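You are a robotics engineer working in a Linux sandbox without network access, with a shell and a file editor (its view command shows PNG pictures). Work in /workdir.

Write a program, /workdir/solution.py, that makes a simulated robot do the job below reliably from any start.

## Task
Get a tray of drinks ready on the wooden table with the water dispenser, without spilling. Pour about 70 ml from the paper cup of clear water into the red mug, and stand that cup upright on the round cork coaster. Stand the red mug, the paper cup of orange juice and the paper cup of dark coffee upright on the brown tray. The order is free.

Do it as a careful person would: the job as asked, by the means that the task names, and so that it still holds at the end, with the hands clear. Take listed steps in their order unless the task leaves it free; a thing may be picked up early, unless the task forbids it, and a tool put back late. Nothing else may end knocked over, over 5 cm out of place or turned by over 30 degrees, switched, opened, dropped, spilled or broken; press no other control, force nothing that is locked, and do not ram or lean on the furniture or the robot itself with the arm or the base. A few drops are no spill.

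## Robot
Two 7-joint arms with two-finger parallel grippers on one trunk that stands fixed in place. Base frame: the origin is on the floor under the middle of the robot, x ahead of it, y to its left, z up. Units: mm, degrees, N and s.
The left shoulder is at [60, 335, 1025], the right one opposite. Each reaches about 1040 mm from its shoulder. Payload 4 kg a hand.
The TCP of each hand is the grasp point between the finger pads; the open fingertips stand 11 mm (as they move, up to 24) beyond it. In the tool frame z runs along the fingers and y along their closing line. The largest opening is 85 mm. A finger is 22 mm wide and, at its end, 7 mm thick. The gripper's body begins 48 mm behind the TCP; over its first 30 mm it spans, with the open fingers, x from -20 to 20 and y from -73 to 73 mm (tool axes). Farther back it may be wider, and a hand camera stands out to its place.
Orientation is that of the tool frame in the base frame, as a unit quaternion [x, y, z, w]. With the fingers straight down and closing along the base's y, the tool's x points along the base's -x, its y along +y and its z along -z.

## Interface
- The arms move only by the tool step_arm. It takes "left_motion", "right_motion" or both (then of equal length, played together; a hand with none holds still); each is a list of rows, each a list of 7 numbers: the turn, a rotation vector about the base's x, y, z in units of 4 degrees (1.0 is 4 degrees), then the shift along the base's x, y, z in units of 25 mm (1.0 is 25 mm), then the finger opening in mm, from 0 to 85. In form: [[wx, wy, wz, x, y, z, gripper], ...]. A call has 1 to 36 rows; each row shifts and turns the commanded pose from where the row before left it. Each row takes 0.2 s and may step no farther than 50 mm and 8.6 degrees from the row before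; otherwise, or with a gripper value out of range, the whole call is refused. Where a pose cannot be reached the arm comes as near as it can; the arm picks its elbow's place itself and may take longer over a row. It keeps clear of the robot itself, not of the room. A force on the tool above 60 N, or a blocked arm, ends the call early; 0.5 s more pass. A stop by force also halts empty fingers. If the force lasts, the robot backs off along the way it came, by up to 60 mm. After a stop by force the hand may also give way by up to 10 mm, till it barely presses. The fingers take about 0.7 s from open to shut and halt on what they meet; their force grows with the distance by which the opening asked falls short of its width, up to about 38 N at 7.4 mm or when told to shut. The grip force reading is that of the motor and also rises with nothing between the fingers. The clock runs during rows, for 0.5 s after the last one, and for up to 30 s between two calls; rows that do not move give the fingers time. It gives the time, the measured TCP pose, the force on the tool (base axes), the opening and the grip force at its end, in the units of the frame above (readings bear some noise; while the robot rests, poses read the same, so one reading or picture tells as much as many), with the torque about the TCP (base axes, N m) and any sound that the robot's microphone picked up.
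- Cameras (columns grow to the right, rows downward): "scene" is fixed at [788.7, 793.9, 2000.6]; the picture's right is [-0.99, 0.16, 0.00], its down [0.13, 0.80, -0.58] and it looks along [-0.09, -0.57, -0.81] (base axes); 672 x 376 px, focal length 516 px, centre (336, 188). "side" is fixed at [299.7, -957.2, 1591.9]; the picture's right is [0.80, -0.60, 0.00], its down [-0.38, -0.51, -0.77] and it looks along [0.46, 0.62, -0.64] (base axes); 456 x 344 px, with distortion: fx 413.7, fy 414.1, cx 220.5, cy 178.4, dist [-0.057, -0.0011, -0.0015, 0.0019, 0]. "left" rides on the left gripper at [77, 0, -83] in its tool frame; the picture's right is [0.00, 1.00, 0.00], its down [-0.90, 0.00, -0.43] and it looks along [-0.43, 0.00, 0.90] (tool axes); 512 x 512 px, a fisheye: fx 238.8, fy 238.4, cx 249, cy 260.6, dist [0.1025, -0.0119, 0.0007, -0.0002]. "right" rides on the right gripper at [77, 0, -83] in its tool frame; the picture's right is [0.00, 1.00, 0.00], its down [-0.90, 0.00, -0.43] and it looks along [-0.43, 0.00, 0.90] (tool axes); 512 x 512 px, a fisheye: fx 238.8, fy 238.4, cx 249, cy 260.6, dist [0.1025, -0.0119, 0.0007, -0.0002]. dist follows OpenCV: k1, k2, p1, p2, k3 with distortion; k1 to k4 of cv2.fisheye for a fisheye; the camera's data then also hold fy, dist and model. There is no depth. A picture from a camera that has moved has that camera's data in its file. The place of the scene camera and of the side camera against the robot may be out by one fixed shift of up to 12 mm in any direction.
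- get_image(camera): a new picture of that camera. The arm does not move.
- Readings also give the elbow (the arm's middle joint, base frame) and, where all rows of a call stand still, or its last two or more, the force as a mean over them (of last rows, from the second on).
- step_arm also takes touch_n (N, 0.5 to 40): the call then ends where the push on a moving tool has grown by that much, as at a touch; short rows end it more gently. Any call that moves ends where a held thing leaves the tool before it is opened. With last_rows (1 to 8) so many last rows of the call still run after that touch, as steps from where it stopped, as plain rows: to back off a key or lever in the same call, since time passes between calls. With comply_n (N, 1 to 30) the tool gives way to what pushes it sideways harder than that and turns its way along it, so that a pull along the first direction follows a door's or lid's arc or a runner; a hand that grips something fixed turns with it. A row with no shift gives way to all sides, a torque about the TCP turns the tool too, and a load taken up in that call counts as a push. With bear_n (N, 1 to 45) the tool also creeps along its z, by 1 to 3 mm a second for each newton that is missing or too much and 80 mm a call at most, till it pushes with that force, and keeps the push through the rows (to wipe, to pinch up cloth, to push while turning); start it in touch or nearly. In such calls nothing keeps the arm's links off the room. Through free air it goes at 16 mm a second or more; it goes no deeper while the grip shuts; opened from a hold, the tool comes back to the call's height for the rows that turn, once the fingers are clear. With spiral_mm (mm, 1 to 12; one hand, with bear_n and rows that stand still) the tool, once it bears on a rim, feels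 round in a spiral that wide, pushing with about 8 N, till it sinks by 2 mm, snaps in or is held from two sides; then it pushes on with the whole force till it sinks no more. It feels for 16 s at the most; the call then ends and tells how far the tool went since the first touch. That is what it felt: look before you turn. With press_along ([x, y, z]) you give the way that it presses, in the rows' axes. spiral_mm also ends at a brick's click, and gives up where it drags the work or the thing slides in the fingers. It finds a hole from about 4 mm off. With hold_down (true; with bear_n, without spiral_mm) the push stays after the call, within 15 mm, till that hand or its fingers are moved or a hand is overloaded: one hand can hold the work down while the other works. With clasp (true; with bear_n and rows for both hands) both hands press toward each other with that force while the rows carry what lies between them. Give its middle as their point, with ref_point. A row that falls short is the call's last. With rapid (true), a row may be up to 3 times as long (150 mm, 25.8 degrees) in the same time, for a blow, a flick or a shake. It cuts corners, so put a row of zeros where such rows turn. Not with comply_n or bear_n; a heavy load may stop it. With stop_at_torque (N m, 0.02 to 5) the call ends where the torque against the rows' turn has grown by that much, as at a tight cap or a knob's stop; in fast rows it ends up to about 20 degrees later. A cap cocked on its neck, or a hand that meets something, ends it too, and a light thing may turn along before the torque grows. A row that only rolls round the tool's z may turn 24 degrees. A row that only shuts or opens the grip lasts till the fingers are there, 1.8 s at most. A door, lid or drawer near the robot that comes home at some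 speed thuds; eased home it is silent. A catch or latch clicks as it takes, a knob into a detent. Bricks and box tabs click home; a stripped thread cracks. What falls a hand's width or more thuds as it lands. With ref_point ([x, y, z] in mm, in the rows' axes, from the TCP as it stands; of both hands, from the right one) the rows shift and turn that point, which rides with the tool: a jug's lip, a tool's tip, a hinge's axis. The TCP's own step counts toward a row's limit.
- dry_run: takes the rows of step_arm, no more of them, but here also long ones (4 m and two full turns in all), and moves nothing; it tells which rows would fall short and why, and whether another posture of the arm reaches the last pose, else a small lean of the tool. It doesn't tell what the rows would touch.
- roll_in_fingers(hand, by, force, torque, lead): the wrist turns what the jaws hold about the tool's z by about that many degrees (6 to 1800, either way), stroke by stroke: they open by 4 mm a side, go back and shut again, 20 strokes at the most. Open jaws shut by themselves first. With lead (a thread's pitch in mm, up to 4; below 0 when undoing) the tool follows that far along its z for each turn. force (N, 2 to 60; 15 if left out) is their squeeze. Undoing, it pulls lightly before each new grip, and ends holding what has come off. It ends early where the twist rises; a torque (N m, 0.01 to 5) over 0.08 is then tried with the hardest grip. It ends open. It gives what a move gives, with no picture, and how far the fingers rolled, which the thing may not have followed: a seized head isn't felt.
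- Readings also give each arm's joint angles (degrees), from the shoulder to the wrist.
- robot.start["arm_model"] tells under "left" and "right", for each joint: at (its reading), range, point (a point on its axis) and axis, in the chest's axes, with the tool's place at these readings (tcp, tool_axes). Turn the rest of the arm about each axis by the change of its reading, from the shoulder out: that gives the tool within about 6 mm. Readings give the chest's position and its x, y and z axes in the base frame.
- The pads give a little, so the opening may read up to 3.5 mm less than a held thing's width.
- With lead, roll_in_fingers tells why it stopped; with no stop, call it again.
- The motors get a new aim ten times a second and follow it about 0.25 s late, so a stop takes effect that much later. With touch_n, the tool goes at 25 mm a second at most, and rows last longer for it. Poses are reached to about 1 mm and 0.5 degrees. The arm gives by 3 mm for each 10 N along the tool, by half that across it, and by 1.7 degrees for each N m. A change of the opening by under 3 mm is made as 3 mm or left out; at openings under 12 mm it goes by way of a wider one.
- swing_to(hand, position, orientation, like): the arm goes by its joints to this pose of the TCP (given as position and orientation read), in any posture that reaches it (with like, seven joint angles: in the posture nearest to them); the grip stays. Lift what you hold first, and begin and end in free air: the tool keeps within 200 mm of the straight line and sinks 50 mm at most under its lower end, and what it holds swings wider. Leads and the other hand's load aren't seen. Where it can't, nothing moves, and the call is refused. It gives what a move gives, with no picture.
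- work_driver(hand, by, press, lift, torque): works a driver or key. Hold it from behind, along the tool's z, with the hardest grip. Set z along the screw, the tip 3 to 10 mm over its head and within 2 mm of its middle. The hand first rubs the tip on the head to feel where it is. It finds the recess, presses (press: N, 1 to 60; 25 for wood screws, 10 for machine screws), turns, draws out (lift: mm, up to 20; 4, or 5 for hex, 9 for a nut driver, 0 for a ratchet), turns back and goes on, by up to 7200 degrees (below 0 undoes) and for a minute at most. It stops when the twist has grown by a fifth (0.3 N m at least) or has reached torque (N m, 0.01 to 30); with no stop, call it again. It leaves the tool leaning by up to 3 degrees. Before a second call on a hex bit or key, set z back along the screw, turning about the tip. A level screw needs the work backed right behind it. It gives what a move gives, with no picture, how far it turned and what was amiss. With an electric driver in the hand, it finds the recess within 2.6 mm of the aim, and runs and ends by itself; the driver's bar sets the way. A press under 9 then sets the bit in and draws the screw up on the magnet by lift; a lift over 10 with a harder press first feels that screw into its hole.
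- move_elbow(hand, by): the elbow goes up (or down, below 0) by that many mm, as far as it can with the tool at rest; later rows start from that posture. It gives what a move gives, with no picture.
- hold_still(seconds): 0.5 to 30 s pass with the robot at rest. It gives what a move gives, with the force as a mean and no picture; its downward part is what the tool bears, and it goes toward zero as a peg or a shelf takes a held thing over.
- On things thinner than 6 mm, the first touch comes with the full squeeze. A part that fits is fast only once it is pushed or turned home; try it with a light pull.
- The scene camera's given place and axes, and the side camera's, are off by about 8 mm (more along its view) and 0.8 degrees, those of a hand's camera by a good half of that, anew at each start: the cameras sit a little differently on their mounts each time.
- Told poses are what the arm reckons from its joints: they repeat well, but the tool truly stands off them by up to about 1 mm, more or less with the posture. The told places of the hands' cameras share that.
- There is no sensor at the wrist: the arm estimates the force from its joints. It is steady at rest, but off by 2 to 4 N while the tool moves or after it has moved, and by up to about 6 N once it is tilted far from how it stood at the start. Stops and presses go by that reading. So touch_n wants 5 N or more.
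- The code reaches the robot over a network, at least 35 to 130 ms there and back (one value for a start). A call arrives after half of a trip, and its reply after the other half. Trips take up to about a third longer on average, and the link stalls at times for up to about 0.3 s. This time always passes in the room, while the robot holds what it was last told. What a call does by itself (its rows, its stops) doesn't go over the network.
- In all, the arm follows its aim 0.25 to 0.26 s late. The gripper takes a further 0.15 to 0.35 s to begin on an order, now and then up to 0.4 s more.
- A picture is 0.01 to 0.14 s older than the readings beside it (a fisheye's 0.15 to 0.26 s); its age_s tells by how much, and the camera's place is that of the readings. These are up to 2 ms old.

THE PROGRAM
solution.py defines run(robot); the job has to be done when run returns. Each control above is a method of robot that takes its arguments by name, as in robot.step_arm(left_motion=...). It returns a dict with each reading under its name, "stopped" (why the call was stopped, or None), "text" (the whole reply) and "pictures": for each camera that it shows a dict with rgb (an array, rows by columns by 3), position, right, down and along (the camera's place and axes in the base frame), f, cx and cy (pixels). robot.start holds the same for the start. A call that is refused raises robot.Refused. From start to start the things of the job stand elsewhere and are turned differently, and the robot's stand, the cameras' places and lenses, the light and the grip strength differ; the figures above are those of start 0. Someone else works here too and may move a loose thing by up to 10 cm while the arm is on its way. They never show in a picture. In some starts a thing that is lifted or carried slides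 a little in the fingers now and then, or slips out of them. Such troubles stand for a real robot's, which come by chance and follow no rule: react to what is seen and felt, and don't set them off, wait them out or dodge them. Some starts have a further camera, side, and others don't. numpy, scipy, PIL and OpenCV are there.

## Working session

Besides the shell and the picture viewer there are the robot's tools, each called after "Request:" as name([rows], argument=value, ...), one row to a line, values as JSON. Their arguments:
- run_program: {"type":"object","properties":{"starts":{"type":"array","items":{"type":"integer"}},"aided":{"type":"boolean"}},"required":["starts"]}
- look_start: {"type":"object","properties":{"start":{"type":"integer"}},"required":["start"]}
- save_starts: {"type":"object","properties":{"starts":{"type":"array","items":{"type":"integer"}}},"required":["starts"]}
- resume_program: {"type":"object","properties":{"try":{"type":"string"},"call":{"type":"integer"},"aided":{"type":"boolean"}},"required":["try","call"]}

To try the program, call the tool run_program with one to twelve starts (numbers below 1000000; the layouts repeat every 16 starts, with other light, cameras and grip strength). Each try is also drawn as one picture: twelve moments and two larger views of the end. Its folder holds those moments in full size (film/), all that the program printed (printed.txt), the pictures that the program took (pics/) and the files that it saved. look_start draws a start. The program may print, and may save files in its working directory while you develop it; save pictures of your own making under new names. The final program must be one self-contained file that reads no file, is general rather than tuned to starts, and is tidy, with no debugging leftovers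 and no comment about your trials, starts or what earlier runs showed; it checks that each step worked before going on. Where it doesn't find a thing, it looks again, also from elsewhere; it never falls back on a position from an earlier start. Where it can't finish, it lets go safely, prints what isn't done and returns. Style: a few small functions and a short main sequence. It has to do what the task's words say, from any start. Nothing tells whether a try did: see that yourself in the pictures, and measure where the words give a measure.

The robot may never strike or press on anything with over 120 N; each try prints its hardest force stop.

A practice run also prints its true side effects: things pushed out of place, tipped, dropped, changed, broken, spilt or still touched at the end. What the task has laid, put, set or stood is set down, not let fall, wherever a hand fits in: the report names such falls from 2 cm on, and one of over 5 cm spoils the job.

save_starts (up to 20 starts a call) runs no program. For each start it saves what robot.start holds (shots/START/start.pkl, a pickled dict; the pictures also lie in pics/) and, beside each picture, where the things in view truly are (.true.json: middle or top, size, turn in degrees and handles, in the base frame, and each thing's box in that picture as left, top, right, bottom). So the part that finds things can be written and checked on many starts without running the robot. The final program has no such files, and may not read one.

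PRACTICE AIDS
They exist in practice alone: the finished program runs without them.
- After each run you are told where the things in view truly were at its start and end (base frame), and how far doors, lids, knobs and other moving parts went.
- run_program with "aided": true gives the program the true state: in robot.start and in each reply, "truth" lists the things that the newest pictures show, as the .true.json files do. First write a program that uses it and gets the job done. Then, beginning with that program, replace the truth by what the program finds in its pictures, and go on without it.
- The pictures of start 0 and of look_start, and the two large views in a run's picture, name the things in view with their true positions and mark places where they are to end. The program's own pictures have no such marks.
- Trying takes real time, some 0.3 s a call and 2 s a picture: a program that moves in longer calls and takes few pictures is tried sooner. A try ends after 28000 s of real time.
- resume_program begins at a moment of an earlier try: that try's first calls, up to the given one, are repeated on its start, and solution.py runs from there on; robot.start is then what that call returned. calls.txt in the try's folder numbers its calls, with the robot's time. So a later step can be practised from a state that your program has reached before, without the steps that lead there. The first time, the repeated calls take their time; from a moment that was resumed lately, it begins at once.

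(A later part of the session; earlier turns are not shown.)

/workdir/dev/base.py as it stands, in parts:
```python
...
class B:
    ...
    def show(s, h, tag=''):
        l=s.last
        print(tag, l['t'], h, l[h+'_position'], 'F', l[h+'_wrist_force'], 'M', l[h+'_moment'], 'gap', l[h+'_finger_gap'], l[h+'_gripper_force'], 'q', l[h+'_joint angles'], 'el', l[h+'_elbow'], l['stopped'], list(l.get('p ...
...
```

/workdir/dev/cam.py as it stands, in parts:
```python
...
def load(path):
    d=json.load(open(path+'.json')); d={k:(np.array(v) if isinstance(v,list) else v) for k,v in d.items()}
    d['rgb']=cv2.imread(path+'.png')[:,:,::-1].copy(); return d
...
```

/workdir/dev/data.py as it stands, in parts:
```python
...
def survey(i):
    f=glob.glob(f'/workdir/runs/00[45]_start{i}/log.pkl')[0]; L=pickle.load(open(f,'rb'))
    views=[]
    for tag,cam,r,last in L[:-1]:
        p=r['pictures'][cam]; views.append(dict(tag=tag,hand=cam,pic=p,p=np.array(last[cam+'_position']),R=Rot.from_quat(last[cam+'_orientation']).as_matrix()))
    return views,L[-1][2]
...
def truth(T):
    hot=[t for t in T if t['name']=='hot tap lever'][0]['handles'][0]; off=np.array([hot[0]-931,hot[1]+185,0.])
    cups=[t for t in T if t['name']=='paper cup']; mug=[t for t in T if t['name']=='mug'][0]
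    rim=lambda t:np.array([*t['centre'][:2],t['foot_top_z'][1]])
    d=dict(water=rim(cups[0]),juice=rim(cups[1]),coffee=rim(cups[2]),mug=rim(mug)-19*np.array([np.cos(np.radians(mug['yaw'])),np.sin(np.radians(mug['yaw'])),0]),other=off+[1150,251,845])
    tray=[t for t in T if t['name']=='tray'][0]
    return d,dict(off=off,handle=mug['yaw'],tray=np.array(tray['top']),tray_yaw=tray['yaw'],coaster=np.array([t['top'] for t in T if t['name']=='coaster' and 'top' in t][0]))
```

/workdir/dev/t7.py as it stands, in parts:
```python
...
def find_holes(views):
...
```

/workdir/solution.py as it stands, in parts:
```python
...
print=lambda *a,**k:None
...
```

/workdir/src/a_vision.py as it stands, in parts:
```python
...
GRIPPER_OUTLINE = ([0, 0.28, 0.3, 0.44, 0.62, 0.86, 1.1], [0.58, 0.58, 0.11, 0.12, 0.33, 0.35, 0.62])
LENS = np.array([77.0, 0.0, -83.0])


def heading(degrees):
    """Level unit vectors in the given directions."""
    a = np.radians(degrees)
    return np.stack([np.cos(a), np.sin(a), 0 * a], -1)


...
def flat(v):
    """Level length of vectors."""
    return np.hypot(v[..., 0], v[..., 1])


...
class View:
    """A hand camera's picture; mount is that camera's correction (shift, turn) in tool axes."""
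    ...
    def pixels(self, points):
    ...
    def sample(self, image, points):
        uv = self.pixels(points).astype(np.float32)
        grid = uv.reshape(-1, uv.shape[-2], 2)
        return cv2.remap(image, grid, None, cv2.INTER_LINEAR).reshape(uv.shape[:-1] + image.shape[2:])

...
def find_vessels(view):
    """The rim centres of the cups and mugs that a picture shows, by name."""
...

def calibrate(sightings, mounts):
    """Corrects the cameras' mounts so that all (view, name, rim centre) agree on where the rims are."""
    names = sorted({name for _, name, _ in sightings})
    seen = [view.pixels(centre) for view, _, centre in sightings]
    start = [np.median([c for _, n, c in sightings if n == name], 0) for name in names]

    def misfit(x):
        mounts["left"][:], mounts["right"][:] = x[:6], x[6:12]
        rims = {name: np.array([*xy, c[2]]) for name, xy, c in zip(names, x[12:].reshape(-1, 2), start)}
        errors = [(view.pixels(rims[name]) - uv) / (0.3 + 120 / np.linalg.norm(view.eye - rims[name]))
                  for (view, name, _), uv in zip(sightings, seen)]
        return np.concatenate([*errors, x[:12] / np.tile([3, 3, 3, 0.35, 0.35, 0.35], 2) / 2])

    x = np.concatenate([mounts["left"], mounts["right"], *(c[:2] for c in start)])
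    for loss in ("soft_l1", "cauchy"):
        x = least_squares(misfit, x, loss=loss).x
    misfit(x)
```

View /workdir/dev/v.png

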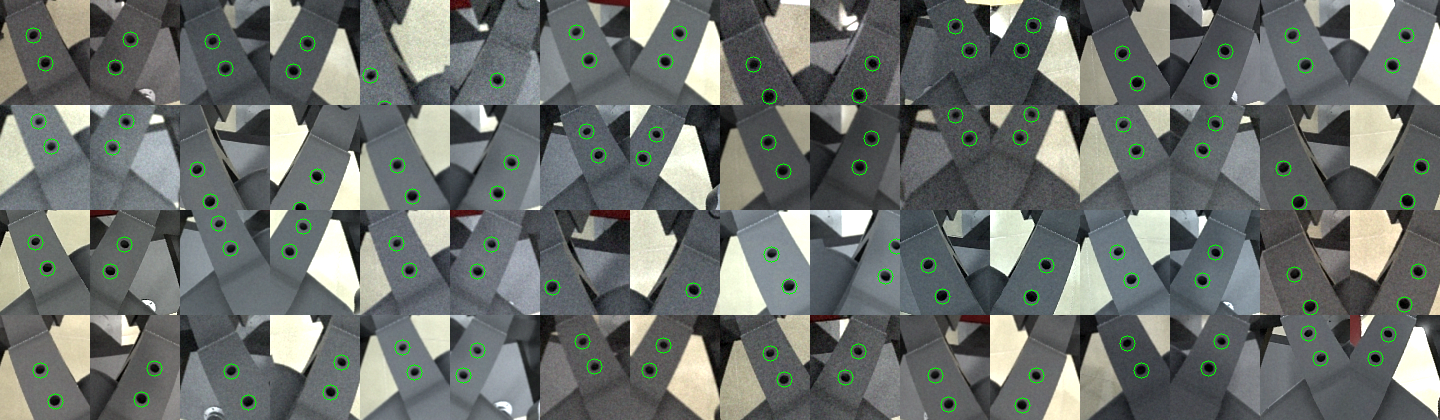

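```bash
cd /workdir && cat > dev/t9.py <<'E'
import sys,time; sys.path[:0]=['dev','src']
from data import *; from a_vision import *
np.set_printoptions(precision=2,suppress=True,linewidth=200)
M=pickle.load(open('dev/mounts.pkl','rb')); H=pickle.load(open('dev/holes.pkl','rb'))
D=[]
for i in range(16):
    V,T=survey(i); tr,_=truth(T)
    for h in ('left','right'):
        m=M[i][h].copy()
        vs=[View(v['hand'],v['pic'],v['p'],v['R'],m) for v in V if v['hand']==h]
        S=[(v,n,v.pixels(c)) for v in vs for n,c in find_vessels(v).items() if n in('water','juice','coffee')]
        for v in vs: v.white=v.colour=None; v.picture={k:x for k,x in v.picture.items() if k!='rgb'}
        D.append((m,vs[0],S,tr,H[i,h]))
def holes(g): return np.array([[g[0],-g[1],g[2]],[g[0],-g[3],g[4]],[g[0],g[1],g[2]],[g[0],g[3],g[4]]])
def one(d,g,x):
    m,v0,S,tr,uv=d; m[:]=x
    e=[(v.pixels(tr[n])-p)/(0.3+200/np.linalg.norm(v.eye-tr[n])) for v,n,p in S]
    return np.concatenate([*e,((v0.pixels(v0.tcp+holes(g)@v0.axes.T)-uv)/.4).ravel(),x/[4,4,4,.4,.4,.4]])
def f(x): return np.concatenate([one(d,x[:5],x[5+6*k:11+6*k]) for k,d in enumerate(D)])
from scipy.sparse import lil_matrix
x=np.concatenate([[19.5,30,-58.5,24.2,-65.2],*[d[0] for d in D]])
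n=[len(one(d,x[:5],d[0].copy())) for d in D]; J=lil_matrix((sum(n),len(x))); J[:,:5]=1; o=0
for k,c in enumerate(n): J[o:o+c,5+6*k:11+6*k]=1; o+=c
r=least_squares(f,x,jac_sparsity=J,loss='soft_l1',x_scale='jac'); x=r.x
print(x[:5]); X=x[5:].reshape(-1,6); print(X.mean(0),X.std(0),np.abs(X).max(0),np.linalg.norm(X[:,:3],axis=1),np.linalg.norm(X[:,3:],axis=1))
E=np.array([one(d,x[:5],X[k])[-14:-6]*.4 for k,d in enumerate(D)]); print(E.mean(0),E.std(0),np.std(r.fun))
E
time python3 dev/t9.py
```

```text
[ 20.58  29.33 -59.18  23.74 -65.7 ]
[-0.    0.05 -1.83 -0.04 -0.14 -0.06] [2.71 2.43 5.42 0.26 0.35 0.36] [ 6.55  5.38 11.36  0.71  1.13  1.17] [ 4.06  4.76  8.45  4.33  5.34  9.02  2.91  4.51  8.58  6.1   4.04 11.51  5.22 11.44  7.5   7.36  6.16  8.98  4.15  8.71  8.52  3.88  2.18  4.97  3.14  4.35  9.44  8.92  5.5   3.78  4.16  9.42] [0.65 0.52 0.66 0.62 0.36 0.87 0.26 0.16 0.44 0.62 0.55 0.35 0.13 0.49 0.42 0.19 0.44 1.25 0.34 1.25 0.4  0.92 0.43 0.6  0.39 0.72 0.75 0.62 0.19 0.24 0.57 0.29]
[ 0.03 -0.01 -0.03  0.01  0.03  0.   -0.03 -0.01] [0.09 0.15 0.07 0.13 0.1  0.14 0.06 0.14] 0.6809616966364691
real	0m26.681s
user	0m26.183s
sys	0m0.979s
```

```bash
cd /workdir && python3 - <<'E'
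s=open('src/a_vision.py').read()
s=s[:s.index('def calibrate')]
s=s.replace('LENS = np.array([77.0, 0.0, -83.0])\n','LENS = np.array([77.0, 0.0, -83.0])\nKNUCKLE_HOLES = np.array([[20.6, side * y, z] for side in (-1, 1) for y, z in ((29.3, -59.2), (23.7, -65.7))])\n')
s+='''def find_holes(view):
    """Pixels of the four dark holes in the open gripper's knuckles; NaN for one that does not show."""
    image = cv2.GaussianBlur(view.white, (0, 0), 1.3)
    around = [np.roll(image, np.round(8 * h[:2]).astype(int), (0, 1)) for h in heading(np.arange(0, 360, 30))]
    dot = ndimage.maximum_filter(np.clip(np.min(around, 0) - image, 0, 0.5), 5)
    shifts = np.mgrid[-16:16, -16:16, -16:16].reshape(3, -1).T
    holes = view.tcp + (KNUCKLE_HOLES[:, None] + shifts) @ view.axes.T
    score = view.sample(dot, holes.reshape(-1, 32, 3)).reshape(4, -1)
    best = np.argmax(score.sum(0) - 0.002 * np.linalg.norm(shifts, axis=1))
    spots = view.pixels(holes[:, best])
    dark = cv2.GaussianBlur(image, (0, 0), 5) - image
    for spot in list(spots) * 6:
        patch = cv2.getRectSubPix(dark, (13, 13), tuple(spot))
        spot += np.array(ndimage.center_of_mass(np.maximum(patch - 0.4 * patch.max(), 1e-6))[::-1]) - 6
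    spots[(score[:, best] < 0.25) | (spots[:, 1] > 503)] = np.nan
    return spots


def calibrate(sightings, holes, mounts):
    """Corrects the cameras' mounts so that they fit the (view, hole pixels) and all (view, name, rim centre) agree."""
    names = sorted({name for _, name, _ in sightings})
    seen = [view.pixels(centre) for view, _, centre in sightings]
    start = [np.median([c for _, n, c in sightings if n == name], 0) for name in names]

    def misfit(x):
        mounts["left"][:], mounts["right"][:] = x[:6], x[6:12]
        rims = {name: np.array([*xy, c[2]]) for name, xy, c in zip(names, x[12:].reshape(-1, 2), start)}
        errors = [(view.pixels(rims[name]) - uv) / (0.3 + 120 / np.linalg.norm(view.eye - rims[name]))
                  for (view, name, _), uv in zip(sightings, seen)]
        errors += [np.nan_to_num(view.pixels(view.tcp + KNUCKLE_HOLES @ view.axes.T) - uv).ravel() / 0.5 for view, uv in holes]
        return np.concatenate([*errors, x[:12] / np.tile([4, 4, 6, 0.4, 0.4, 0.4], 2)])

    x = np.concatenate([mounts["left"], mounts["right"], *(c[:2] for c in start)])
    for loss in ("soft_l1", "cauchy"):
        x = least_squares(misfit, x, loss=loss).x
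    misfit(x)
'''
open('src/a_vision.py','w').write(s)
E
cat > dev/t5.py <<'E'
import sys,time; sys.path[:0]=['dev','src']
from data import *; from a_vision import *
np.set_printoptions(precision=1,suppress=True,linewidth=200)
t0=time.time(); E=[]; F=[]; M={}
for i in range(16):
    V,T=survey(i); tr,_=truth(T); tr['other mug']=tr.pop('other')
    mounts={'left':np.zeros(6),'right':np.zeros(6)}
    views=[View(v['hand'],v['pic'],v['p'],v['R'],mounts[v['hand']]) for v in V]
    holes=[(views[k],find_holes(views[k])) for k in (0,2)]
    calibrate([],holes,mounts); m0={k:m.copy() for k,m in mounts.items()}
    S=[(v,n,c) for v in views[:5] for n,c in find_vessels(v).items()]
    calibrate(S,holes,mounts); M[i]=mounts
    res=[]
    for k in (7,10):
        v=views[k]; f=find_vessels(v); f.pop('other mug',None)
        if not f: continue
        n=min(f,key=lambda n:flat(f[n]-v.eye)); res.append((n,(f[n]-tr[n])[:2])); E.append((f[n]-tr[n])[:2])
    far=[flat(c-tr[n]) for v in views[:5] for n,c in find_vessels(v).items() if n!='other mug']
    print(i,[int(np.isnan(u).sum()/2) for _,u in holes],mounts['left'],mounts['right'],res,np.round([np.median(far),max(far)],1))
print(np.mean(E,0),np.std(E,0),np.abs(E).max(0),time.time()-t0)
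pickle.dump(M,open('dev/mounts.pkl','wb'))
E
python3 dev/t5.py
```

```text
0 [0, 0] [-0.7  2.4 -3.   0.5 -0.5  0.3] [ 2.   3.  -3.  -0.4  0.1 -0.2] [('juice', array([-1.1, -0.2])), ('mug', array([ 1.4, -0.5]))] [2.3 4. ]
1 [0, 0] [-0.8  4.   7.5 -0.4  0.2  0.4] [-2.1  2.2 -3.2  0.4  0.   0.5] [('mug', array([1.4, 0.2])), ('mug', array([ 2.1, -0.8]))] [1.  3.1]
2 [0, 0] [ 0.4 -0.3  5.4  0.  -0.1 -0.4] [ 4.4 -2.4 -7.3 -0.1 -0.6 -0.7] [('coffee', array([-1.4,  0.4])), ('juice', array([-0.3,  0.6]))] [1.3 2.5]
3 [0, 0] [ 1.7 -2.4  0.9 -0.2 -0.3  0. ] [-4.2  0.2 -1.4  0.2  0.  -0. ] [('mug', array([0.8, 0.1])), ('mug', array([0.7, 0.6]))] [2.  3.5]
4 [0, 0] [-1.5  0.8 -8.2 -0.4 -0.4 -0.1] [ 0.1  2.8  5.5  0.3 -0.6 -0.3] [('mug', array([-0.8,  0.7])), ('mug', array([-1.4,  0.7]))] [2.1 4. ]
5 [0, 0] [-0.4 -2.2  3.4 -0.1 -0.6  0. ] [ 5.9  2.8 -9.4  0.3  0.2 -0.3] [('juice', array([-0.7,  1.1])), ('mug', array([-0.8,  1. ]))] [1.3 3.2]
6 [0, 0] [-2.8 -3.4 -2.8 -0.   0.  -0.1] [  0.4  -1.2 -11.3  -0.   -0.3  -0.3] [('juice', array([ 0.1, -1.6])), ('water', array([0.4, 0.2]))] [1.2 3.4]
7 [0, 0] [-2.8  0.7 -6.9 -0.  -0.3  0.2] [-4.  -0.3  6.1 -0.1  0.1 -0.2] [('mug', array([0.3, 0.4])), ('mug', array([0.2, 0.1]))] [1.4 1.9]
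8 [0, 0] [-0.1  2.5 -5.4  0.1  0.1  0.4] [-0.2  2.4 -8.6 -0.1 -1.2 -0.4] [('mug', array([-0.1,  1.2])), ('mug', array([-0.8, -1.1]))] [1.9 3. ]
9 [0, 0] [ 0.7  0.1 -3.7 -0.1  0.  -0.1] [-2.9 -0.3  8.3 -0.2  0.2 -1.2] [('mug', array([1.1, 1.3])), ('mug', array([ 1.2, -1. ]))] [3.2 6.3]
10 [0, 0] [-6.6 -5.3  1.   0.2 -0.4 -0. ] [-0.9  1.9  3.4  0.1 -0.6  0.7] [('juice', array([-1.4,  0.5])), ('mug', array([0.4, 0.2]))] [1.1 1.9]
11 [0, 0] [ 1.5 -1.3 -0.9 -0.2  0.2 -0.4] [-1.2 -1.9  4.6  0.2 -0.5  0.5] [('juice', array([-0.5, -0.7])), ('mug', array([-0.2, -2.3]))] [3.2 5.3]
12 [0, 0] [-2.  -1.4  2.2  0.2 -0.   0. ] [ 0.2 -4.   2.  -0.7 -0.4 -0. ] [('juice', array([-1.3,  0.3])), ('water', array([0.7, 0.2]))] [4.8 7.1]
13 [0, 0] [ 5.2  3.6 -6.7 -0.1 -0.8 -0.3] [ 3.3  3.3 -7.4  0.4  0.3 -0. ] [('mug', array([-0.9, -0.7])), ('mug', array([0.3, 0.5]))] [2.1 5.9]
14 [0, 0] [ 2.  -2.4 -4.3 -0.  -0.2  0.2] [ 3.3  1.1  1.8 -0.1 -0.2 -0.1] [('mug', array([-0.1, -1.2])), ('mug', array([-3.5, -1.4]))] [2.5 3.7]
15 [0, 0] [ 0.6 -2.4 -3.4 -0.1 -0.5  0.1] [ 1.5 -1.3 -9.1 -0.2 -0.1 -0.4] [('juice', array([1.7, 0.5])), ('juice', array([-0.5, -1.5]))] [1.6 4.5]
[-0.1 -0.1] [1.1 0.9] [3.5 2.3] 36.99599599838257
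```

```bash
cd /workdir && cat > dev/t10.py <<'E'
import sys,time; sys.path[:0]=['dev','src']
from data import *; from a_vision import *
M=pickle.load(open('dev/mounts.pkl','rb'))
rows=[]
for i in map(int,sys.argv[1:]):
    V,T=survey(i); row=[]
    for v in V[:5]:
        im=(255*(v['pic']['rgb'][:,:,::-1]/255)**.7).astype(np.uint8); row.append(cv2.resize(im[:400],None,fx=.75,fy=.75,interpolation=cv2.INTER_AREA))
    rows.append(np.hstack(row))
cv2.imwrite('dev/v.png',np.vstack(rows))
E
python3 dev/t10.py 0 2 6 12
```

```text
(no output)
```

View /workdir/dev/v.png

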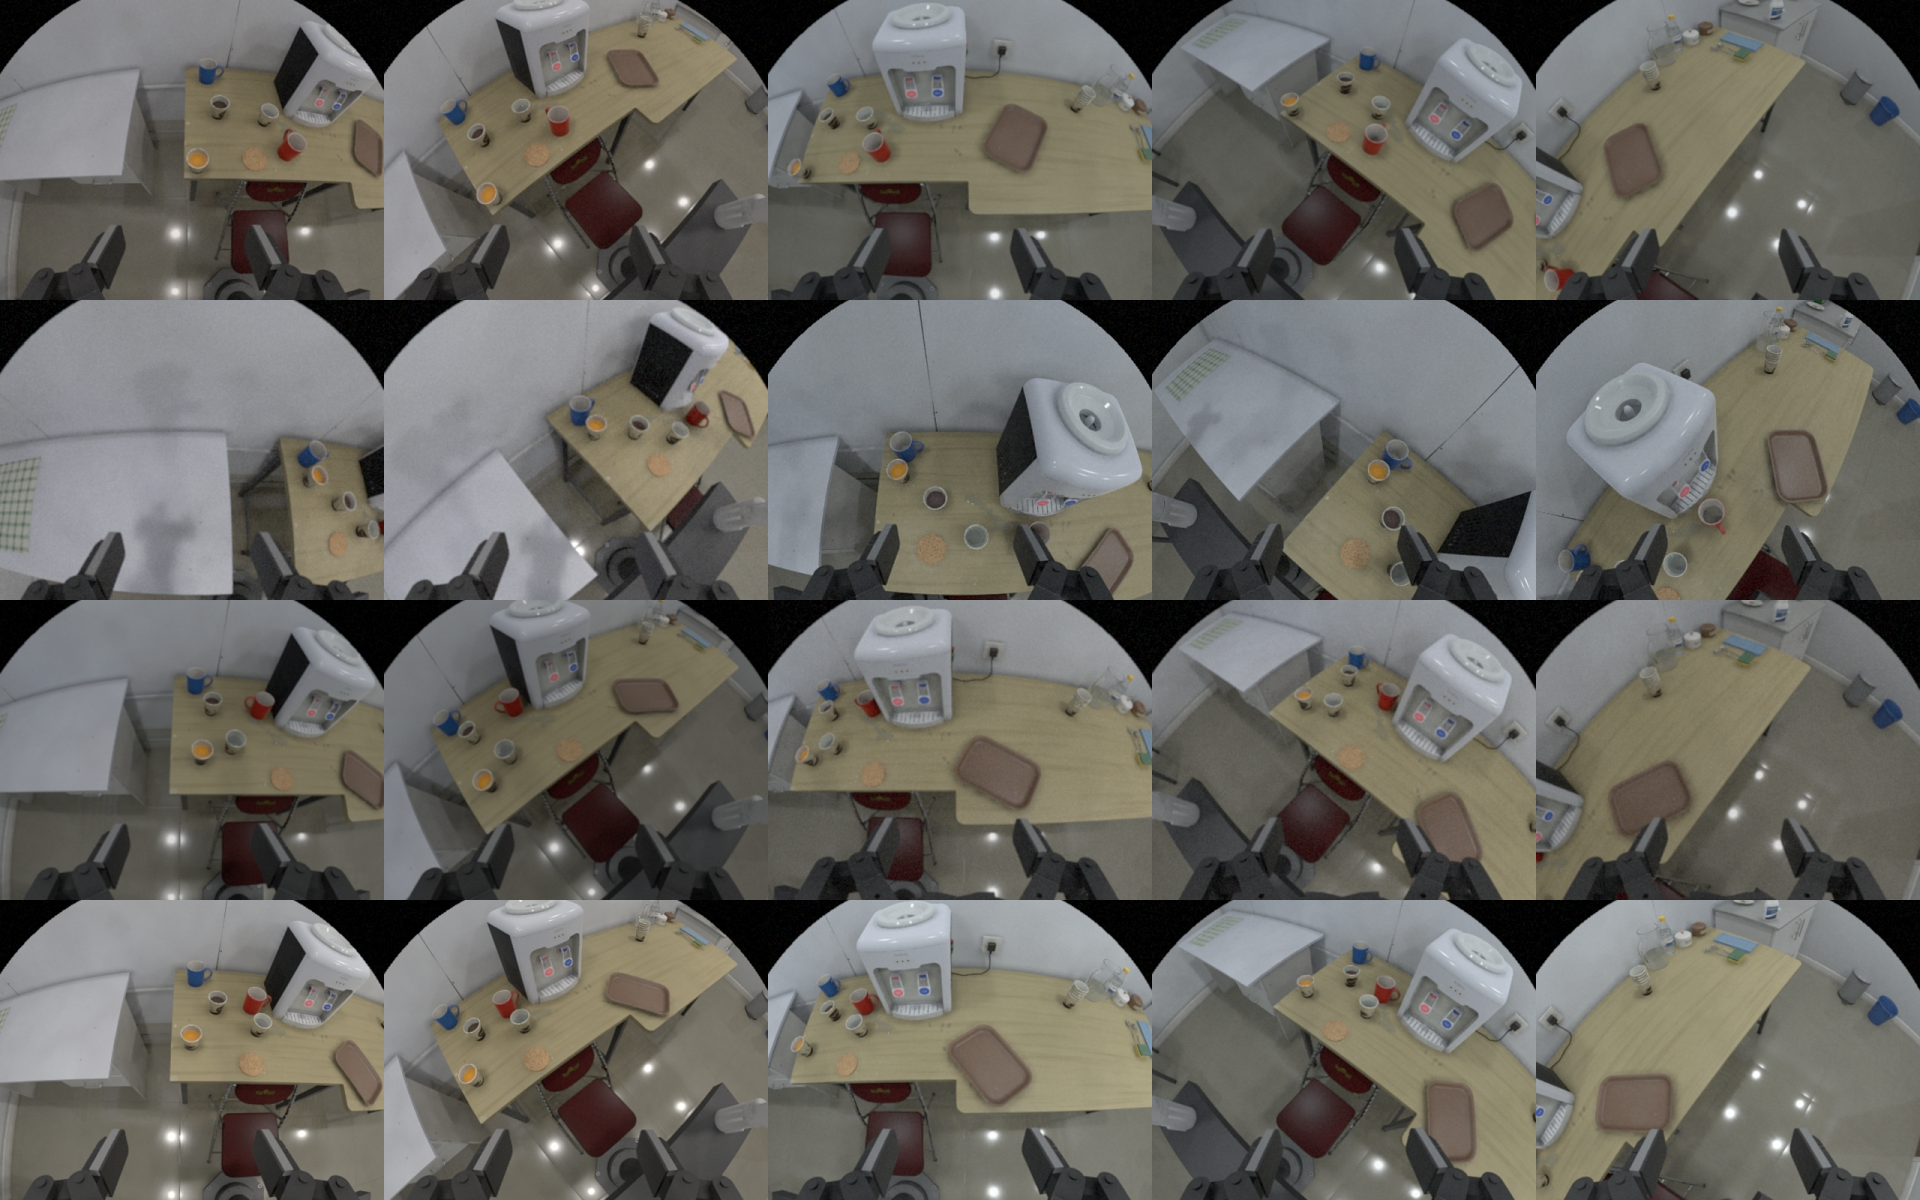

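```bash
cd /workdir && cat > dev/t11.py <<'E'
import sys,time; sys.path[:0]=['dev','src']
from data import *; from a_vision import *
np.set_printoptions(precision=2,suppress=True,linewidth=200)
M=pickle.load(open('dev/mounts.pkl','rb'))
rows=[]; P=[];B=[]
for i in range(16):
    V,T=survey(i); tr,o=truth(T)
    vs=[View(v['hand'],v['pic'],v['p'],v['R'],M[i][v['hand']]) for v in V[:5]]
    row=[]
    for v in vs[1:5]:
        y,z=np.meshgrid(np.arange(100,-100,-1.),np.arange(50,-50,-1.)); pts=o['off']+[931,-232,889]+np.dstack([0*y,y,z])
        row.append(np.clip(v.sample(v.picture['rgb'],pts)[:,:,::-1]*1.6,0,255).astype(np.uint8))
    rows.append(np.hstack(row))
    v=vs[2]; P.append(v.sample(v.colour,o['off']+np.array([[[931,-185,889.],[931,-279,889],[931,-232,889]]]))[0].ravel())
print(np.array(P))
cv2.imwrite('dev/v.png',np.hstack([np.vstack(rows[:8]),np.vstack(rows[8:])]))
print([t for t in T if t['name'] in('tray','coaster')])
E
python3 dev/t11.py
```

```text
[[-0.24  0.59  0.36 -0.38 -0.33  0.85 -0.1  -0.09  0.26]
 [-0.25  0.55  0.36 -0.46 -0.35  0.87 -0.08 -0.1   0.27]
 [-0.2   0.58  0.34 -0.39 -0.28  0.79  0.03 -0.11  0.31]
 [-0.31  0.59  0.37 -0.49 -0.37  0.88 -0.07 -0.1   0.25]
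 [-0.29  0.56  0.36 -0.37 -0.32  0.81 -0.11 -0.1   0.26]
 [-0.28  0.58  0.37 -0.56 -0.42  0.93 -0.09 -0.1   0.27]
 [-0.25  0.58  0.38 -0.52 -0.4   0.91 -0.06 -0.11  0.26]
 [-0.23  0.57  0.36 -0.35 -0.32  0.82 -0.07 -0.1   0.26]
 [-0.22  0.55  0.35 -0.49 -0.4   0.9  -0.06 -0.09  0.26]
 [-0.24  0.57  0.36 -0.36 -0.32  0.82 -0.04 -0.09  0.26]
 [-0.2   0.54  0.35 -0.33 -0.31  0.81 -0.06 -0.09  0.26]
 [-0.26  0.57  0.38 -0.4  -0.34  0.86 -0.05 -0.09  0.27]
 [-0.22  0.54  0.36 -0.5  -0.37  0.91 -0.07 -0.09  0.26]
 [-0.22  0.55  0.35 -0.35 -0.33  0.81 -0.05 -0.09  0.26]
 [-0.27  0.58  0.36 -0.41 -0.34  0.84 -0.06 -0.09  0.26]
 [-0.22  0.6   0.35 -0.39 -0.32  0.84 -0.16 -0.1   0.32]]
[{'name': 'coaster', 'top': [362.0, -288.0, 756.0], 'size': [80.0, 80.0], 'yaw': 125.0}, {'name': 'tray', 'top': [389.0, -973.0, 754.0], 'size': [240.0, 150.0], 'yaw': -107.0}, {'name': 'coaster', 'centre': [362.0, -288.0, 753.0], 'size': [100.0, 100.0, 6.0], 'yaw': 125.0, 'tilt': 0, 'foot_top_z': [750.0, 756.0]}]
```

View /workdir/dev/v.png

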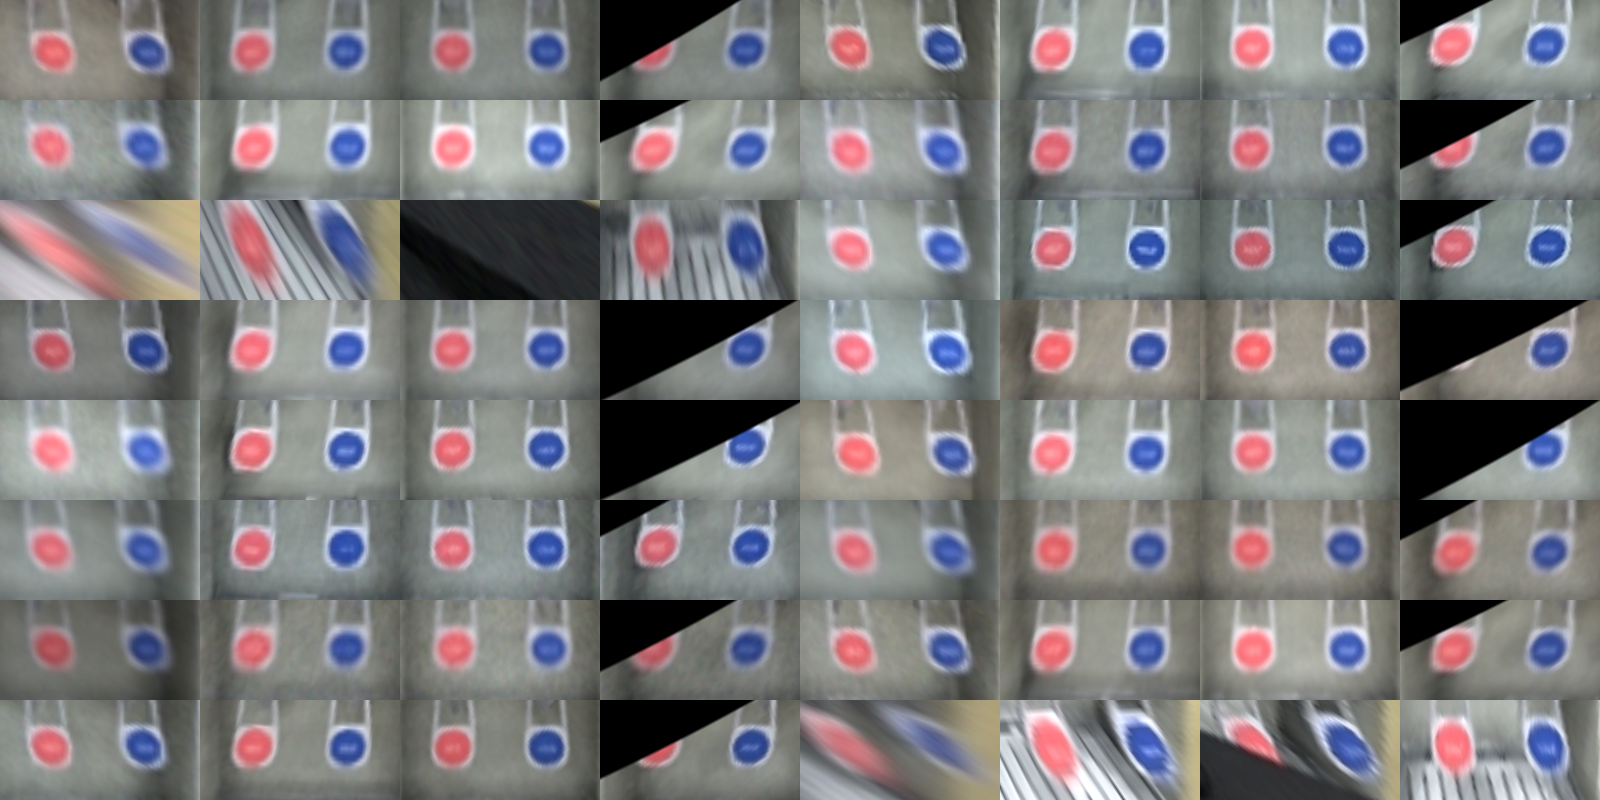

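```bash
cd /workdir && cat > src/a_vision.py <<'E'
import cv2
import numpy as np
from scipy import ndimage
from scipy.optimize import least_squares
from scipy.spatial.transform import Rotation

UP = np.array([0.0, 0.0, 1.0])
TABLE = 750.0
CUP_R, CUP_H = 36.5, 80.0
MUG_R, MUG_H = 39.0, 95.0
COASTER_R, COASTER_H = 50.0, 6.0
TRAY_HALF, TRAY_CORNER, TRAY_RIM, TRAY_FLOOR = (105.0, 60.0), 45.0, 20.0, 4.0
TAP_HEIGHT, TAP_SPACING = 139.0, 94.0
GRIPPER_OUTLINE = ([0, 0.28, 0.3, 0.44, 0.62, 0.86, 1.1], [0.58, 0.58, 0.11, 0.12, 0.33, 0.35, 0.62])
KNUCKLE_HOLES = np.array([[20.6, side * y, z] for side in (-1, 1) for y, z in ((29.3, -59.2), (23.7, -65.7))])


# ---------------------------------------------------------------- geometry

def heading(degrees):
    """Level unit vectors in the given directions."""
    a = np.radians(degrees)
    return np.stack([np.cos(a), np.sin(a), 0 * a], -1)


def bearing(v):
    return np.degrees(np.arctan2(v[..., 1], v[..., 0]))


def flat(v):
    """Level length of vectors."""
    return np.hypot(v[..., 0], v[..., 1])


def wrap(degrees, period=360):
    return (degrees + period / 2) % period - period / 2


def turn(rotvec):
    return Rotation.from_rotvec(rotvec, degrees=True).as_matrix()


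def at_height(point, z):
    return np.array([point[0], point[1], z])


def grid(centre, half, step):
    """A level square of points; rows run along x, columns along y."""
    line = np.arange(-half, half + step / 2, step)
    x, y = np.meshgrid(line, line, indexing="ij")
    return np.asarray(centre) + np.dstack([x, y, 0 * x])


def outline(radius, half=(0, 0), yaw=0.0):
    """Points and outward normals of a level rectangle with round corners, by default a circle."""
    points = heading(np.arange(0, 360, 5)) * [half[0] + radius, half[1] + radius, 0]
    core = np.clip(points, [-half[0], -half[1], 0], [*half, 0])
    out = (points - core) / flat(points - core)[:, None]
    return (core + radius * out) @ turn(yaw * UP).T, out @ turn(yaw * UP).T


# ---------------------------------------------------------------- seeing

class View:
    """A hand camera's picture; mount is that camera's correction (shift, turn) in tool axes.

    colour holds the logarithms of green, red/green and blue/green, each less the value of the wooden table.
    """

    def __init__(self, picture, tcp, axes, mount):
        self.picture, self.tcp, self.axes, self.mount = picture, tcp, axes, mount
        rgb = cv2.GaussianBlur(picture["rgb"].astype(np.float32), (0, 0), 0.7) + 4
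        self.white = np.log(np.minimum(rgb[..., 0], rgb[..., 2]))
        r, g, b = np.moveaxis(np.log(cv2.GaussianBlur(rgb, (0, 0), 0.7)), 2, 0)
        colour = np.dstack([g, r - g, b - g])
        wood = (abs(r - g - 0.07) < 0.1) & (abs(b - g + 0.36) < 0.14) & (g > 3.6)
        self.colour = colour - (np.median(colour[wood], 0) if wood.sum() > 500 else np.float32([4.5, 0.07, -0.31]))

    @property
    def eye(self):
        return np.asarray(self.picture["position"]) + self.axes @ self.mount[:3]

    def pixels(self, points):
        p = self.picture
        twist = turn(self.axes @ self.mount[3:])
        c = (points - self.eye) @ twist @ np.column_stack([p["right"], p["down"], p["along"]])
        off = flat(c) + 1e-9
        angle = np.minimum(np.arctan2(off, c[..., 2]), 1.5)
        scale = angle * np.polyval([*p["dist"][::-1], 1], angle ** 2) / off
        return np.stack([p["cx"] + p["f"] * scale * c[..., 0], p["cy"] + p["fy"] * scale * c[..., 1]], -1)

    def sample(self, image, points):
        uv = self.pixels(points).astype(np.float32)
        values = cv2.remap(image, uv.reshape(-1, uv.shape[-2], 2), None, cv2.INTER_LINEAR)
        return values.reshape(uv.shape[:-1] + image.shape[2:])

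    def sees(self, points):
        """Whether points lie in the lens's circle and are not hidden by the open gripper."""
        p = self.picture
        uv = self.pixels(points)
        off = (uv - [p["cx"], p["cy"]]) / p["f"]
        clear = off[..., 1] < np.interp(abs(off[..., 0]), *GRIPPER_OUTLINE)
        return clear & (flat(off) < 1.16) & (abs(uv - 255.5) < 252).all(-1)

    def pixel_size(self, point):
        return np.linalg.norm(point - self.eye) / self.picture["f"]

    def steepness(self, point):
        return (self.eye[2] - point[2]) / np.linalg.norm(point - self.eye)


def edge_offsets(view, image, ring, out, reach):
    """For each point of a ring, how far outward the image falls most steeply, and how steeply."""
    steps = np.linspace(-reach, reach, 41)
    profile = view.sample(image, ring[:, None] + steps[:, None] * out[:, None])
    fall = -ndimage.gaussian_filter1d(profile, 1.5, order=1, mode="nearest") * np.hanning(45)[2:-2] ** 0.3
    best = np.clip(fall.argmax(1), 1, 39)
    a, b, c = (fall[np.arange(len(best)), best + i] for i in (-1, 0, 1))
    shift = np.clip(0.5 * (a - c) / np.minimum(a - 2 * b + c, -1e-9), -1, 1)
    return steps[best] + shift * reach / 20, b * 20 / reach


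def fit_outline(view, image, centre, radius, half=(0, 0), yaw=0.0, slack=5):
    """Fits an outline to where the image falls. Gives centre, radius, yaw and the share of it that was seen."""
    pixel = view.pixel_size(centre)
    for reach in (slack + pixel, 2 + 1.5 * pixel, 1 + 1.5 * pixel):
        ring, out = outline(radius, half, yaw)
        basis = np.column_stack([out[:, :2], np.ones(len(out)), np.cross(ring, out)[:, 2].round(6)])
        offset, fall = edge_offsets(view, image, centre + ring, out, reach)
        good = view.sees(centre + ring) & (fall * pixel > 0.015)
        if good.sum() < 20:
            return centre, radius, yaw, 0.0
        weight = good * 1.0
        for _ in range(6):
            change = np.linalg.lstsq(basis * weight[:, None], offset * weight, rcond=None)[0]
            miss = (offset - basis @ change) / (0.3 + 0.4 * pixel + 0.01 * half[0])
            weight = good / (1 + miss ** 2)
        centre, radius, yaw = centre + [*change[:2], 0], radius + change[2], yaw + np.degrees(change[3])
    return centre, radius, yaw, np.mean(good & (abs(miss) < 1.3))


def outline_matches(view, image, z, radius, half=(0, 0), yaws=(0.0,), step=2.5, least=0.42):
    """(centre, yaw) of the places at height z where the image falls outward along an outline, best first."""
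    points = grid(at_height(view.eye, z), min(1.9 * (view.eye[2] - z), 800), step)
    gx, gy = np.gradient(cv2.GaussianBlur(view.sample(image, points), (0, 0), 0.8))
    weight = view.sees(points) / (np.hypot(gx, gy) + 0.02)
    size = int((np.hypot(*half) + radius) / step) + 4
    scores = []
    for yaw in yaws:
        ring, out = outline(radius, half, yaw)
        kernel = np.zeros((2 * size + 1, 2 * size + 1, 3))
        np.add.at(kernel, tuple((ring[:, :2] / step + size).round().astype(int).T), -out / len(out))
        kernel = cv2.GaussianBlur(kernel, (0, 0), 0.7)
        scores.append(cv2.filter2D(gx * weight, -1, kernel[..., 0]) + cv2.filter2D(gy * weight, -1, kernel[..., 1]))
    score, which = np.max(scores, 0), np.argmax(scores, 0)
    peaks = (score == ndimage.maximum_filter(score, 15)) & (score > least)
    return [(points[peaks][i], yaws[which[peaks][i]]) for i in np.argsort(-score[peaks])[:12]]


def name_rim(view, centre, radius):
    """Tells by the colours on, in and under a rim whose it is."""
    pixel = view.pixel_size(centre)
    rim = np.median(view.sample(view.colour, centre + outline(radius - 1.5 - pixel)[0]), 0)
    edge = np.median(view.sample(view.colour, centre + outline(radius + 0.3 * pixel)[0]), 0)
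    disc = grid(centre, 26, 2)
    inside = view.sample(view.colour, disc)[flat(disc - centre) < 27]
    near_side = centre + (radius - 5) * heading(bearing(view.eye - centre) + np.linspace(-40, 40, 9))
    wall = np.median(view.sample(view.colour, near_side - np.linspace(14, 40, 6)[:, None, None] * UP), (0, 1))
    if not (rim[0] > -0.6 and 0.08 < rim[2] < 0.42):
        return None
    if np.mean(inside[:, 2] < -0.3) > 0.12:
        return "juice"
    if edge[1] > 0.02:
        return "mug" if np.mean(inside[:, 1] > 0.2) < 0.1 else None
    if edge[1] < -0.065:
        return "other mug" if wall[1] < -0.22 else None
    if np.mean((inside[:, 0] < rim[0] - 0.7) & (inside[:, 1] > 0)) > 0.1:
        return "coffee"
    if np.mean(inside[:, 1] < rim[1] - 0.05) > 0.07 and rim[2] < 0.27:
        return "water"


def find_vessels(view):
    """The rim centres of the cups and mugs that a picture shows, by name."""
    found = {}
    for z, edge, names in ((TABLE + CUP_H, CUP_R, ("water", "juice", "coffee")), (TABLE + MUG_H, MUG_R, ("mug", "other mug"))):
        for start, _ in outline_matches(view, view.white, z, edge + 0.5):
            centre, radius, _, share = fit_outline(view, view.white, start, edge)
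            steep = view.steepness(centre)
            name = name_rim(view, centre, radius) if share > 0.7 and steep > 0.5 and abs(radius - edge) < 5 else None
            if name in names and share * steep > found.get(name, (0,))[0]:
                found[name] = share * steep, centre
    return {name: centre for name, (_, centre) in found.items()}


def find_handle(view, rim):
    """The direction in which something red stands out from the mug, or None."""
    ways = np.arange(0, 360, 4)
    profile = np.array([[52, -19], [58, -19], [64, -22], [69, -28], [71, -36], [71, -44], [69, -52]])
    points = rim + heading(ways)[:, None] * profile[:, :1] + UP * profile[:, 1:]
    ray = points - view.eye
    crossings = [view.eye + ray * (rim[2] - depth - view.eye[2]) / ray[..., 2:] for depth in np.linspace(0, MUG_H, 12)]
    beside = flat(np.array(crossings) - rim).min(0) > MUG_R + 3 + 1.5 * view.pixel_size(rim)
    red = view.sample(view.colour, points)[..., 1] > 0.4
    score = ndimage.gaussian_filter1d(np.sum(view.sees(points) * np.where(red, beside, -0.7), 1), 1, mode="wrap")
    return ways[score.argmax()] if score.max() > 1.5 else None


def find_coaster(view):
    """The middle of the coaster's top, or None."""
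    cork = cv2.GaussianBlur(2 * np.minimum(view.colour[..., 1], 0.15), (0, 0), 1)
    for start, _ in outline_matches(view, cork, TABLE + COASTER_H, COASTER_R, least=0.3):
        centre, radius, _, share = fit_outline(view, cork, start, COASTER_R)
        _, red, blue = np.median(view.sample(view.colour, centre + outline(COASTER_R - 6)[0]), 0)
        if share > 0.5 and abs(radius - COASTER_R) < 3 and 0.08 < red < 0.28 and -0.2 < blue < 0.08:
            return centre


def find_tray(view):
    """The middle of the tray's floor and the direction of its long side, or None."""
    brown = cv2.GaussianBlur(2 * np.minimum(view.colour[..., 1], 0.12) + np.clip(view.colour[..., 2], -0.2, 0.2), (0, 0), 1)
    for start, yaw in outline_matches(view, brown, TABLE + TRAY_RIM, TRAY_CORNER, TRAY_HALF, np.arange(0, 180, 6), 5, 0.25)[:3]:
        centre, radius, yaw, share = fit_outline(view, brown, start, TRAY_CORNER, TRAY_HALF, yaw, 10)
        inner = centre + outline(TRAY_CORNER - 15, TRAY_HALF, yaw)[0]
        _, red, blue = np.moveaxis(view.sample(view.colour, inner), -1, 0)
        if share > 0.5 and abs(radius - TRAY_CORNER) < 4 and np.mean((0.04 < red) & (red < 0.25) & (blue > 0.08)) > 0.5:
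            return at_height(centre, TABLE + TRAY_FLOOR), yaw


def find_taps(views):
    """The point between the dispenser's pink and blue tap labels, or None."""
    points = grid([700, -300, TABLE + TAP_HEIGHT], 800, 4)
    side = np.array([0, TAP_SPACING / 2, 0])
    score = 0
    for view in views:
        pink, between, blue = (view.sample(view.colour, points + k * side) for k in (1, 0, -1))
        fits = (pink[..., 1] > 0.35) & (pink[..., 2] > 0.22) & (pink[..., 0] > -0.6) & (abs(between[..., 1]) < 0.2)
        score = score + ndimage.gaussian_filter(1.0 * (fits & (blue[..., 1] < -0.2) & (blue[..., 2] > 0.6)), 2)
    return points[np.unravel_index(score.argmax(), score.shape)] if score.max() > 0.4 else None


def shows_wood(view, points):
    light, red, blue = np.moveaxis(view.sample(view.colour, points), -1, 0)
    return view.sees(points) & (light > -0.5) & (abs(red) < 0.06) & (abs(blue) < 0.11)


def find_holes(view):
    """Pixels of the four dark holes in the open gripper's knuckles; NaN for one that does not show."""
    image = cv2.GaussianBlur(view.white, (0, 0), 1.3)
    around = [np.roll(image, np.round(8 * h[:2]).astype(int), (0, 1)) for h in heading(np.arange(0, 360, 30))]
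    dot = ndimage.maximum_filter(np.clip(np.min(around, 0) - image, 0, 0.5), 5)
    shifts = np.mgrid[-16:16, -16:16, -16:16].reshape(3, -1).T
    holes = view.tcp + (KNUCKLE_HOLES[:, None] + shifts) @ view.axes.T
    score = view.sample(dot, holes.reshape(-1, 32, 3)).reshape(4, -1)
    best = np.argmax(score.sum(0) - 0.002 * np.linalg.norm(shifts, axis=1))
    spots = view.pixels(holes[:, best])
    dark = cv2.GaussianBlur(image, (0, 0), 5) - image
    for spot in list(spots) * 6:
        patch = cv2.getRectSubPix(dark, (13, 13), tuple(spot))
        spot += np.array(ndimage.center_of_mass(np.maximum(patch - 0.4 * patch.max(), 1e-6))[::-1]) - 6
    spots[(score[:, best] < 0.25) | (spots[:, 1] > 503)] = np.nan
    return spots


def calibrate(views, mounts):
    """Corrects the cameras' mounts so that the grippers show where they are and all views agree on the rims."""
    holes = [(view, find_holes(view)) for view in {id(view.mount): view for view in views}.values()]

    def misfit(x, sightings):
        for mount, values in zip(mounts, x[:12].reshape(2, 6)):
            mount[:] = values
        errors = [np.nan_to_num(view.pixels(view.tcp + KNUCKLE_HOLES @ view.axes.T) - uv).ravel() / 0.5 for view, uv in holes]
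        errors += [(view.pixels(at_height(x[12 + 2 * i:], z)) - uv) / spread for view, i, z, uv, spread in sightings]
        return np.concatenate([*errors, x[:12] / np.tile([4, 4, 6, 0.4, 0.4, 0.4], 2)])

    x = least_squares(misfit, np.zeros(12), loss="soft_l1", args=([],)).x
    found = [(view, name, rim) for view in views for name, rim in find_vessels(view).items()]
    names = sorted({name for _, name, _ in found})
    x = np.concatenate([x, *(np.median([rim[:2] for _, n, rim in found if n == name], 0) for name in names)])
    sightings = [(view, names.index(name), rim[2], view.pixels(rim), 0.3 + 0.5 / view.pixel_size(rim)) for view, name, rim in found]
    for loss in ("soft_l1", "cauchy"):
        x = least_squares(misfit, x, loss=loss, args=(sightings,)).x
    misfit(x, sightings)
E
cat > dev/t12.py <<'E'
import sys,time; sys.path[:0]=['dev','src']
from data import *; from a_vision import *
import a_vision as A
np.set_printoptions(precision=0,suppress=True,linewidth=200)
t0=time.time(); M={}; RR=[]
for i in range(16):
    V,T=survey(i); tr,o=truth(T); tr['other mug']=tr.pop('other')
    mounts={'left':np.zeros(6),'right':np.zeros(6)}
    views=[View(v['pic'],v['p'],v['R'],mounts[v['hand']]) for v in V]
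    calibrate(views[:5],list(mounts.values())); M[i]=mounts
    s=''; cnt={n:0 for n in tr}; worst=0; H=[];C=[];Y=[]
    for k,v in enumerate(views):
        f=find_vessels(v)
        for n,c in f.items():
            cnt[n]+=k<5
            if n!='other mug': worst=max(worst,flat(c-tr[n]))
        if 'mug' in f:
            h=find_handle(v,f['mug']); H.append('-' if h is None else '%d'%wrap(h-o['handle']))
        c=find_coaster(v); C.append('-' if c is None else '%d'%flat(c-o['coaster']))
        t=find_tray(v); Y.append('-' if t is None else '%d/%d'%(flat(t[0]-o['tray']),wrap(t[1]-o['tray_yaw'],180)))
        if t is not None: RR.append(fit_outline(v,cv2.GaussianBlur(2 * np.minimum(v.colour[..., 1], 0.12) + np.clip(v.colour[..., 2], -0.2, 0.2), (0, 0), 1),at_height(t[0],770),45,TRAY_HALF,t[1])[1::2])
    print(i,list(cnt.values()),'%.0f'%worst,'H',*H,'| C',*C,'| T',*Y,'| D',(find_taps(views[:5])-o['off']-[931,-232,889])[:2])
print(time.time()-t0,np.round(np.percentile(RR,[5,50,95],axis=0)*[1,100]))
pickle.dump(M,open('dev/mounts.pkl','wb'))
E
python3 dev/t12.py
```

```text
0 [4, 4, 4, 4, 2] 5 H -4 - - - 0 0 0 | C 3 3 2 3 - 3 - 1 - 1 1 | T - 7/1 3/0 3/0 3/0 - - - 4/1 - - | D [-3.  0.]
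1 [4, 4, 4, 4, 3] 4 H -160 -164 4 4 172 0 -176 -172 0 -160 | C 0 0 1 1 - 1 1 - 0 1 1 | T 2/0 2/0 1/0 - - 4/0 1/0 1/0 2/0 - - | D [1. 2.]
2 [3, 4, 3, 1, 4] 2 H 0 | C 1 0 0 0 - 1 1 - - - - | T - - - - 1/0 - - - - - - | D [1. 0.]
3 [4, 3, 3, 4, 2] 3 H -1 -1 -1 -1 -1 -1 -1 -1 -1 -1 | C 1 1 2 1 - - 4 - - 3 1 | T 1/1 0/0 1/0 0/0 2/0 2/0 1/0 2/0 1/0 - 2/0 | D [3. 0.]
4 [4, 4, 4, 4, 3] 5 H - - -5 -1 -1 -1 -1 -1 3 3 | C 2 2 3 4 - - 4 2 1 5 3 | T 3/0 3/0 1/0 0/0 - 4/0 2/0 1/0 0/0 - - | D [-1.  0.]
 ** On entry to DLASCL parameter number  4 had an illegal value
 ** On entry to DLASCL parameter number  4 had an illegal value/workdir/src/a_vision.py:58: RuntimeWarning: invalid value encountered in divide
  out = (points - core) / flat(points - core)[:, None]
Traceback (most recent call last):
  File "/workdir/dev/t12.py", line 20, in <module>
    t=find_tray(v); Y.append('-' if t is None else '%d/%d'%(flat(t[0]-o['tray']),wrap(t[1]-o['tray_yaw'],180)))
  File "/workdir/src/a_vision.py", line 223, in find_tray
    centre, radius, yaw, share = fit_outline(view, brown, start, TRAY_CORNER, TRAY_HALF, yaw, 10)
                                 ~~~~~~~~~~~^^^^^^^^^^^^^^^^^^^^^^^^^^^^^^^^^^^^^^^^^^^^^^^^^^^^^
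  File "/workdir/src/a_vision.py", line 135, in fit_outline
    change = np.linalg.lstsq(basis * weight[:, None], offset * weight, rcond=None)[0]
             ~~~~~~~~~~~~~~~^^^^^^^^^^^^^^^^^^^^^^^^^^^^^^^^^^^^^^^^^^^^^^^^^^^^^^
numpy.linalg.LinAlgError: SVD did not converge in Linear Least Squares
```

```bash
cd /workdir && cat > dev/t13.py <<'E'
import sys,time; sys.path[:0]=['dev','src']
from data import *; from a_vision import *
M=pickle.load(open('dev/mounts.pkl','rb'))
rows=[]
for i in (0,1,4):
    V,T=survey(i); tr,o=truth(T); row=[]; print(o['handle'])
    for k in (0,1,2,3,8,9,10):
        v=V[k]; v=View(v['pic'],v['p'],v['R'],M[i][v['hand']])
        pts=grid(tr['mug']-[0,0,30],130,1)[::-1,::-1]
        im=np.clip(v.sample(v.picture['rgb'],pts)[:,:,::-1]*1.6,0,255).astype(np.uint8)
        red=v.sample(v.colour,pts)[...,1]>.4
        cs,_=cv2.findContours(red.astype(np.uint8),cv2.RETR_LIST,cv2.CHAIN_APPROX_NONE); cv2.drawContours(im,cs,-1,(0,255,0))
        row.append(im)
    rows.append(np.hstack(row))
cv2.imwrite('dev/v.png',np.vstack(rows))
E
python3 dev/t13.py
```

```text
4.0
-24.0
161.0
```

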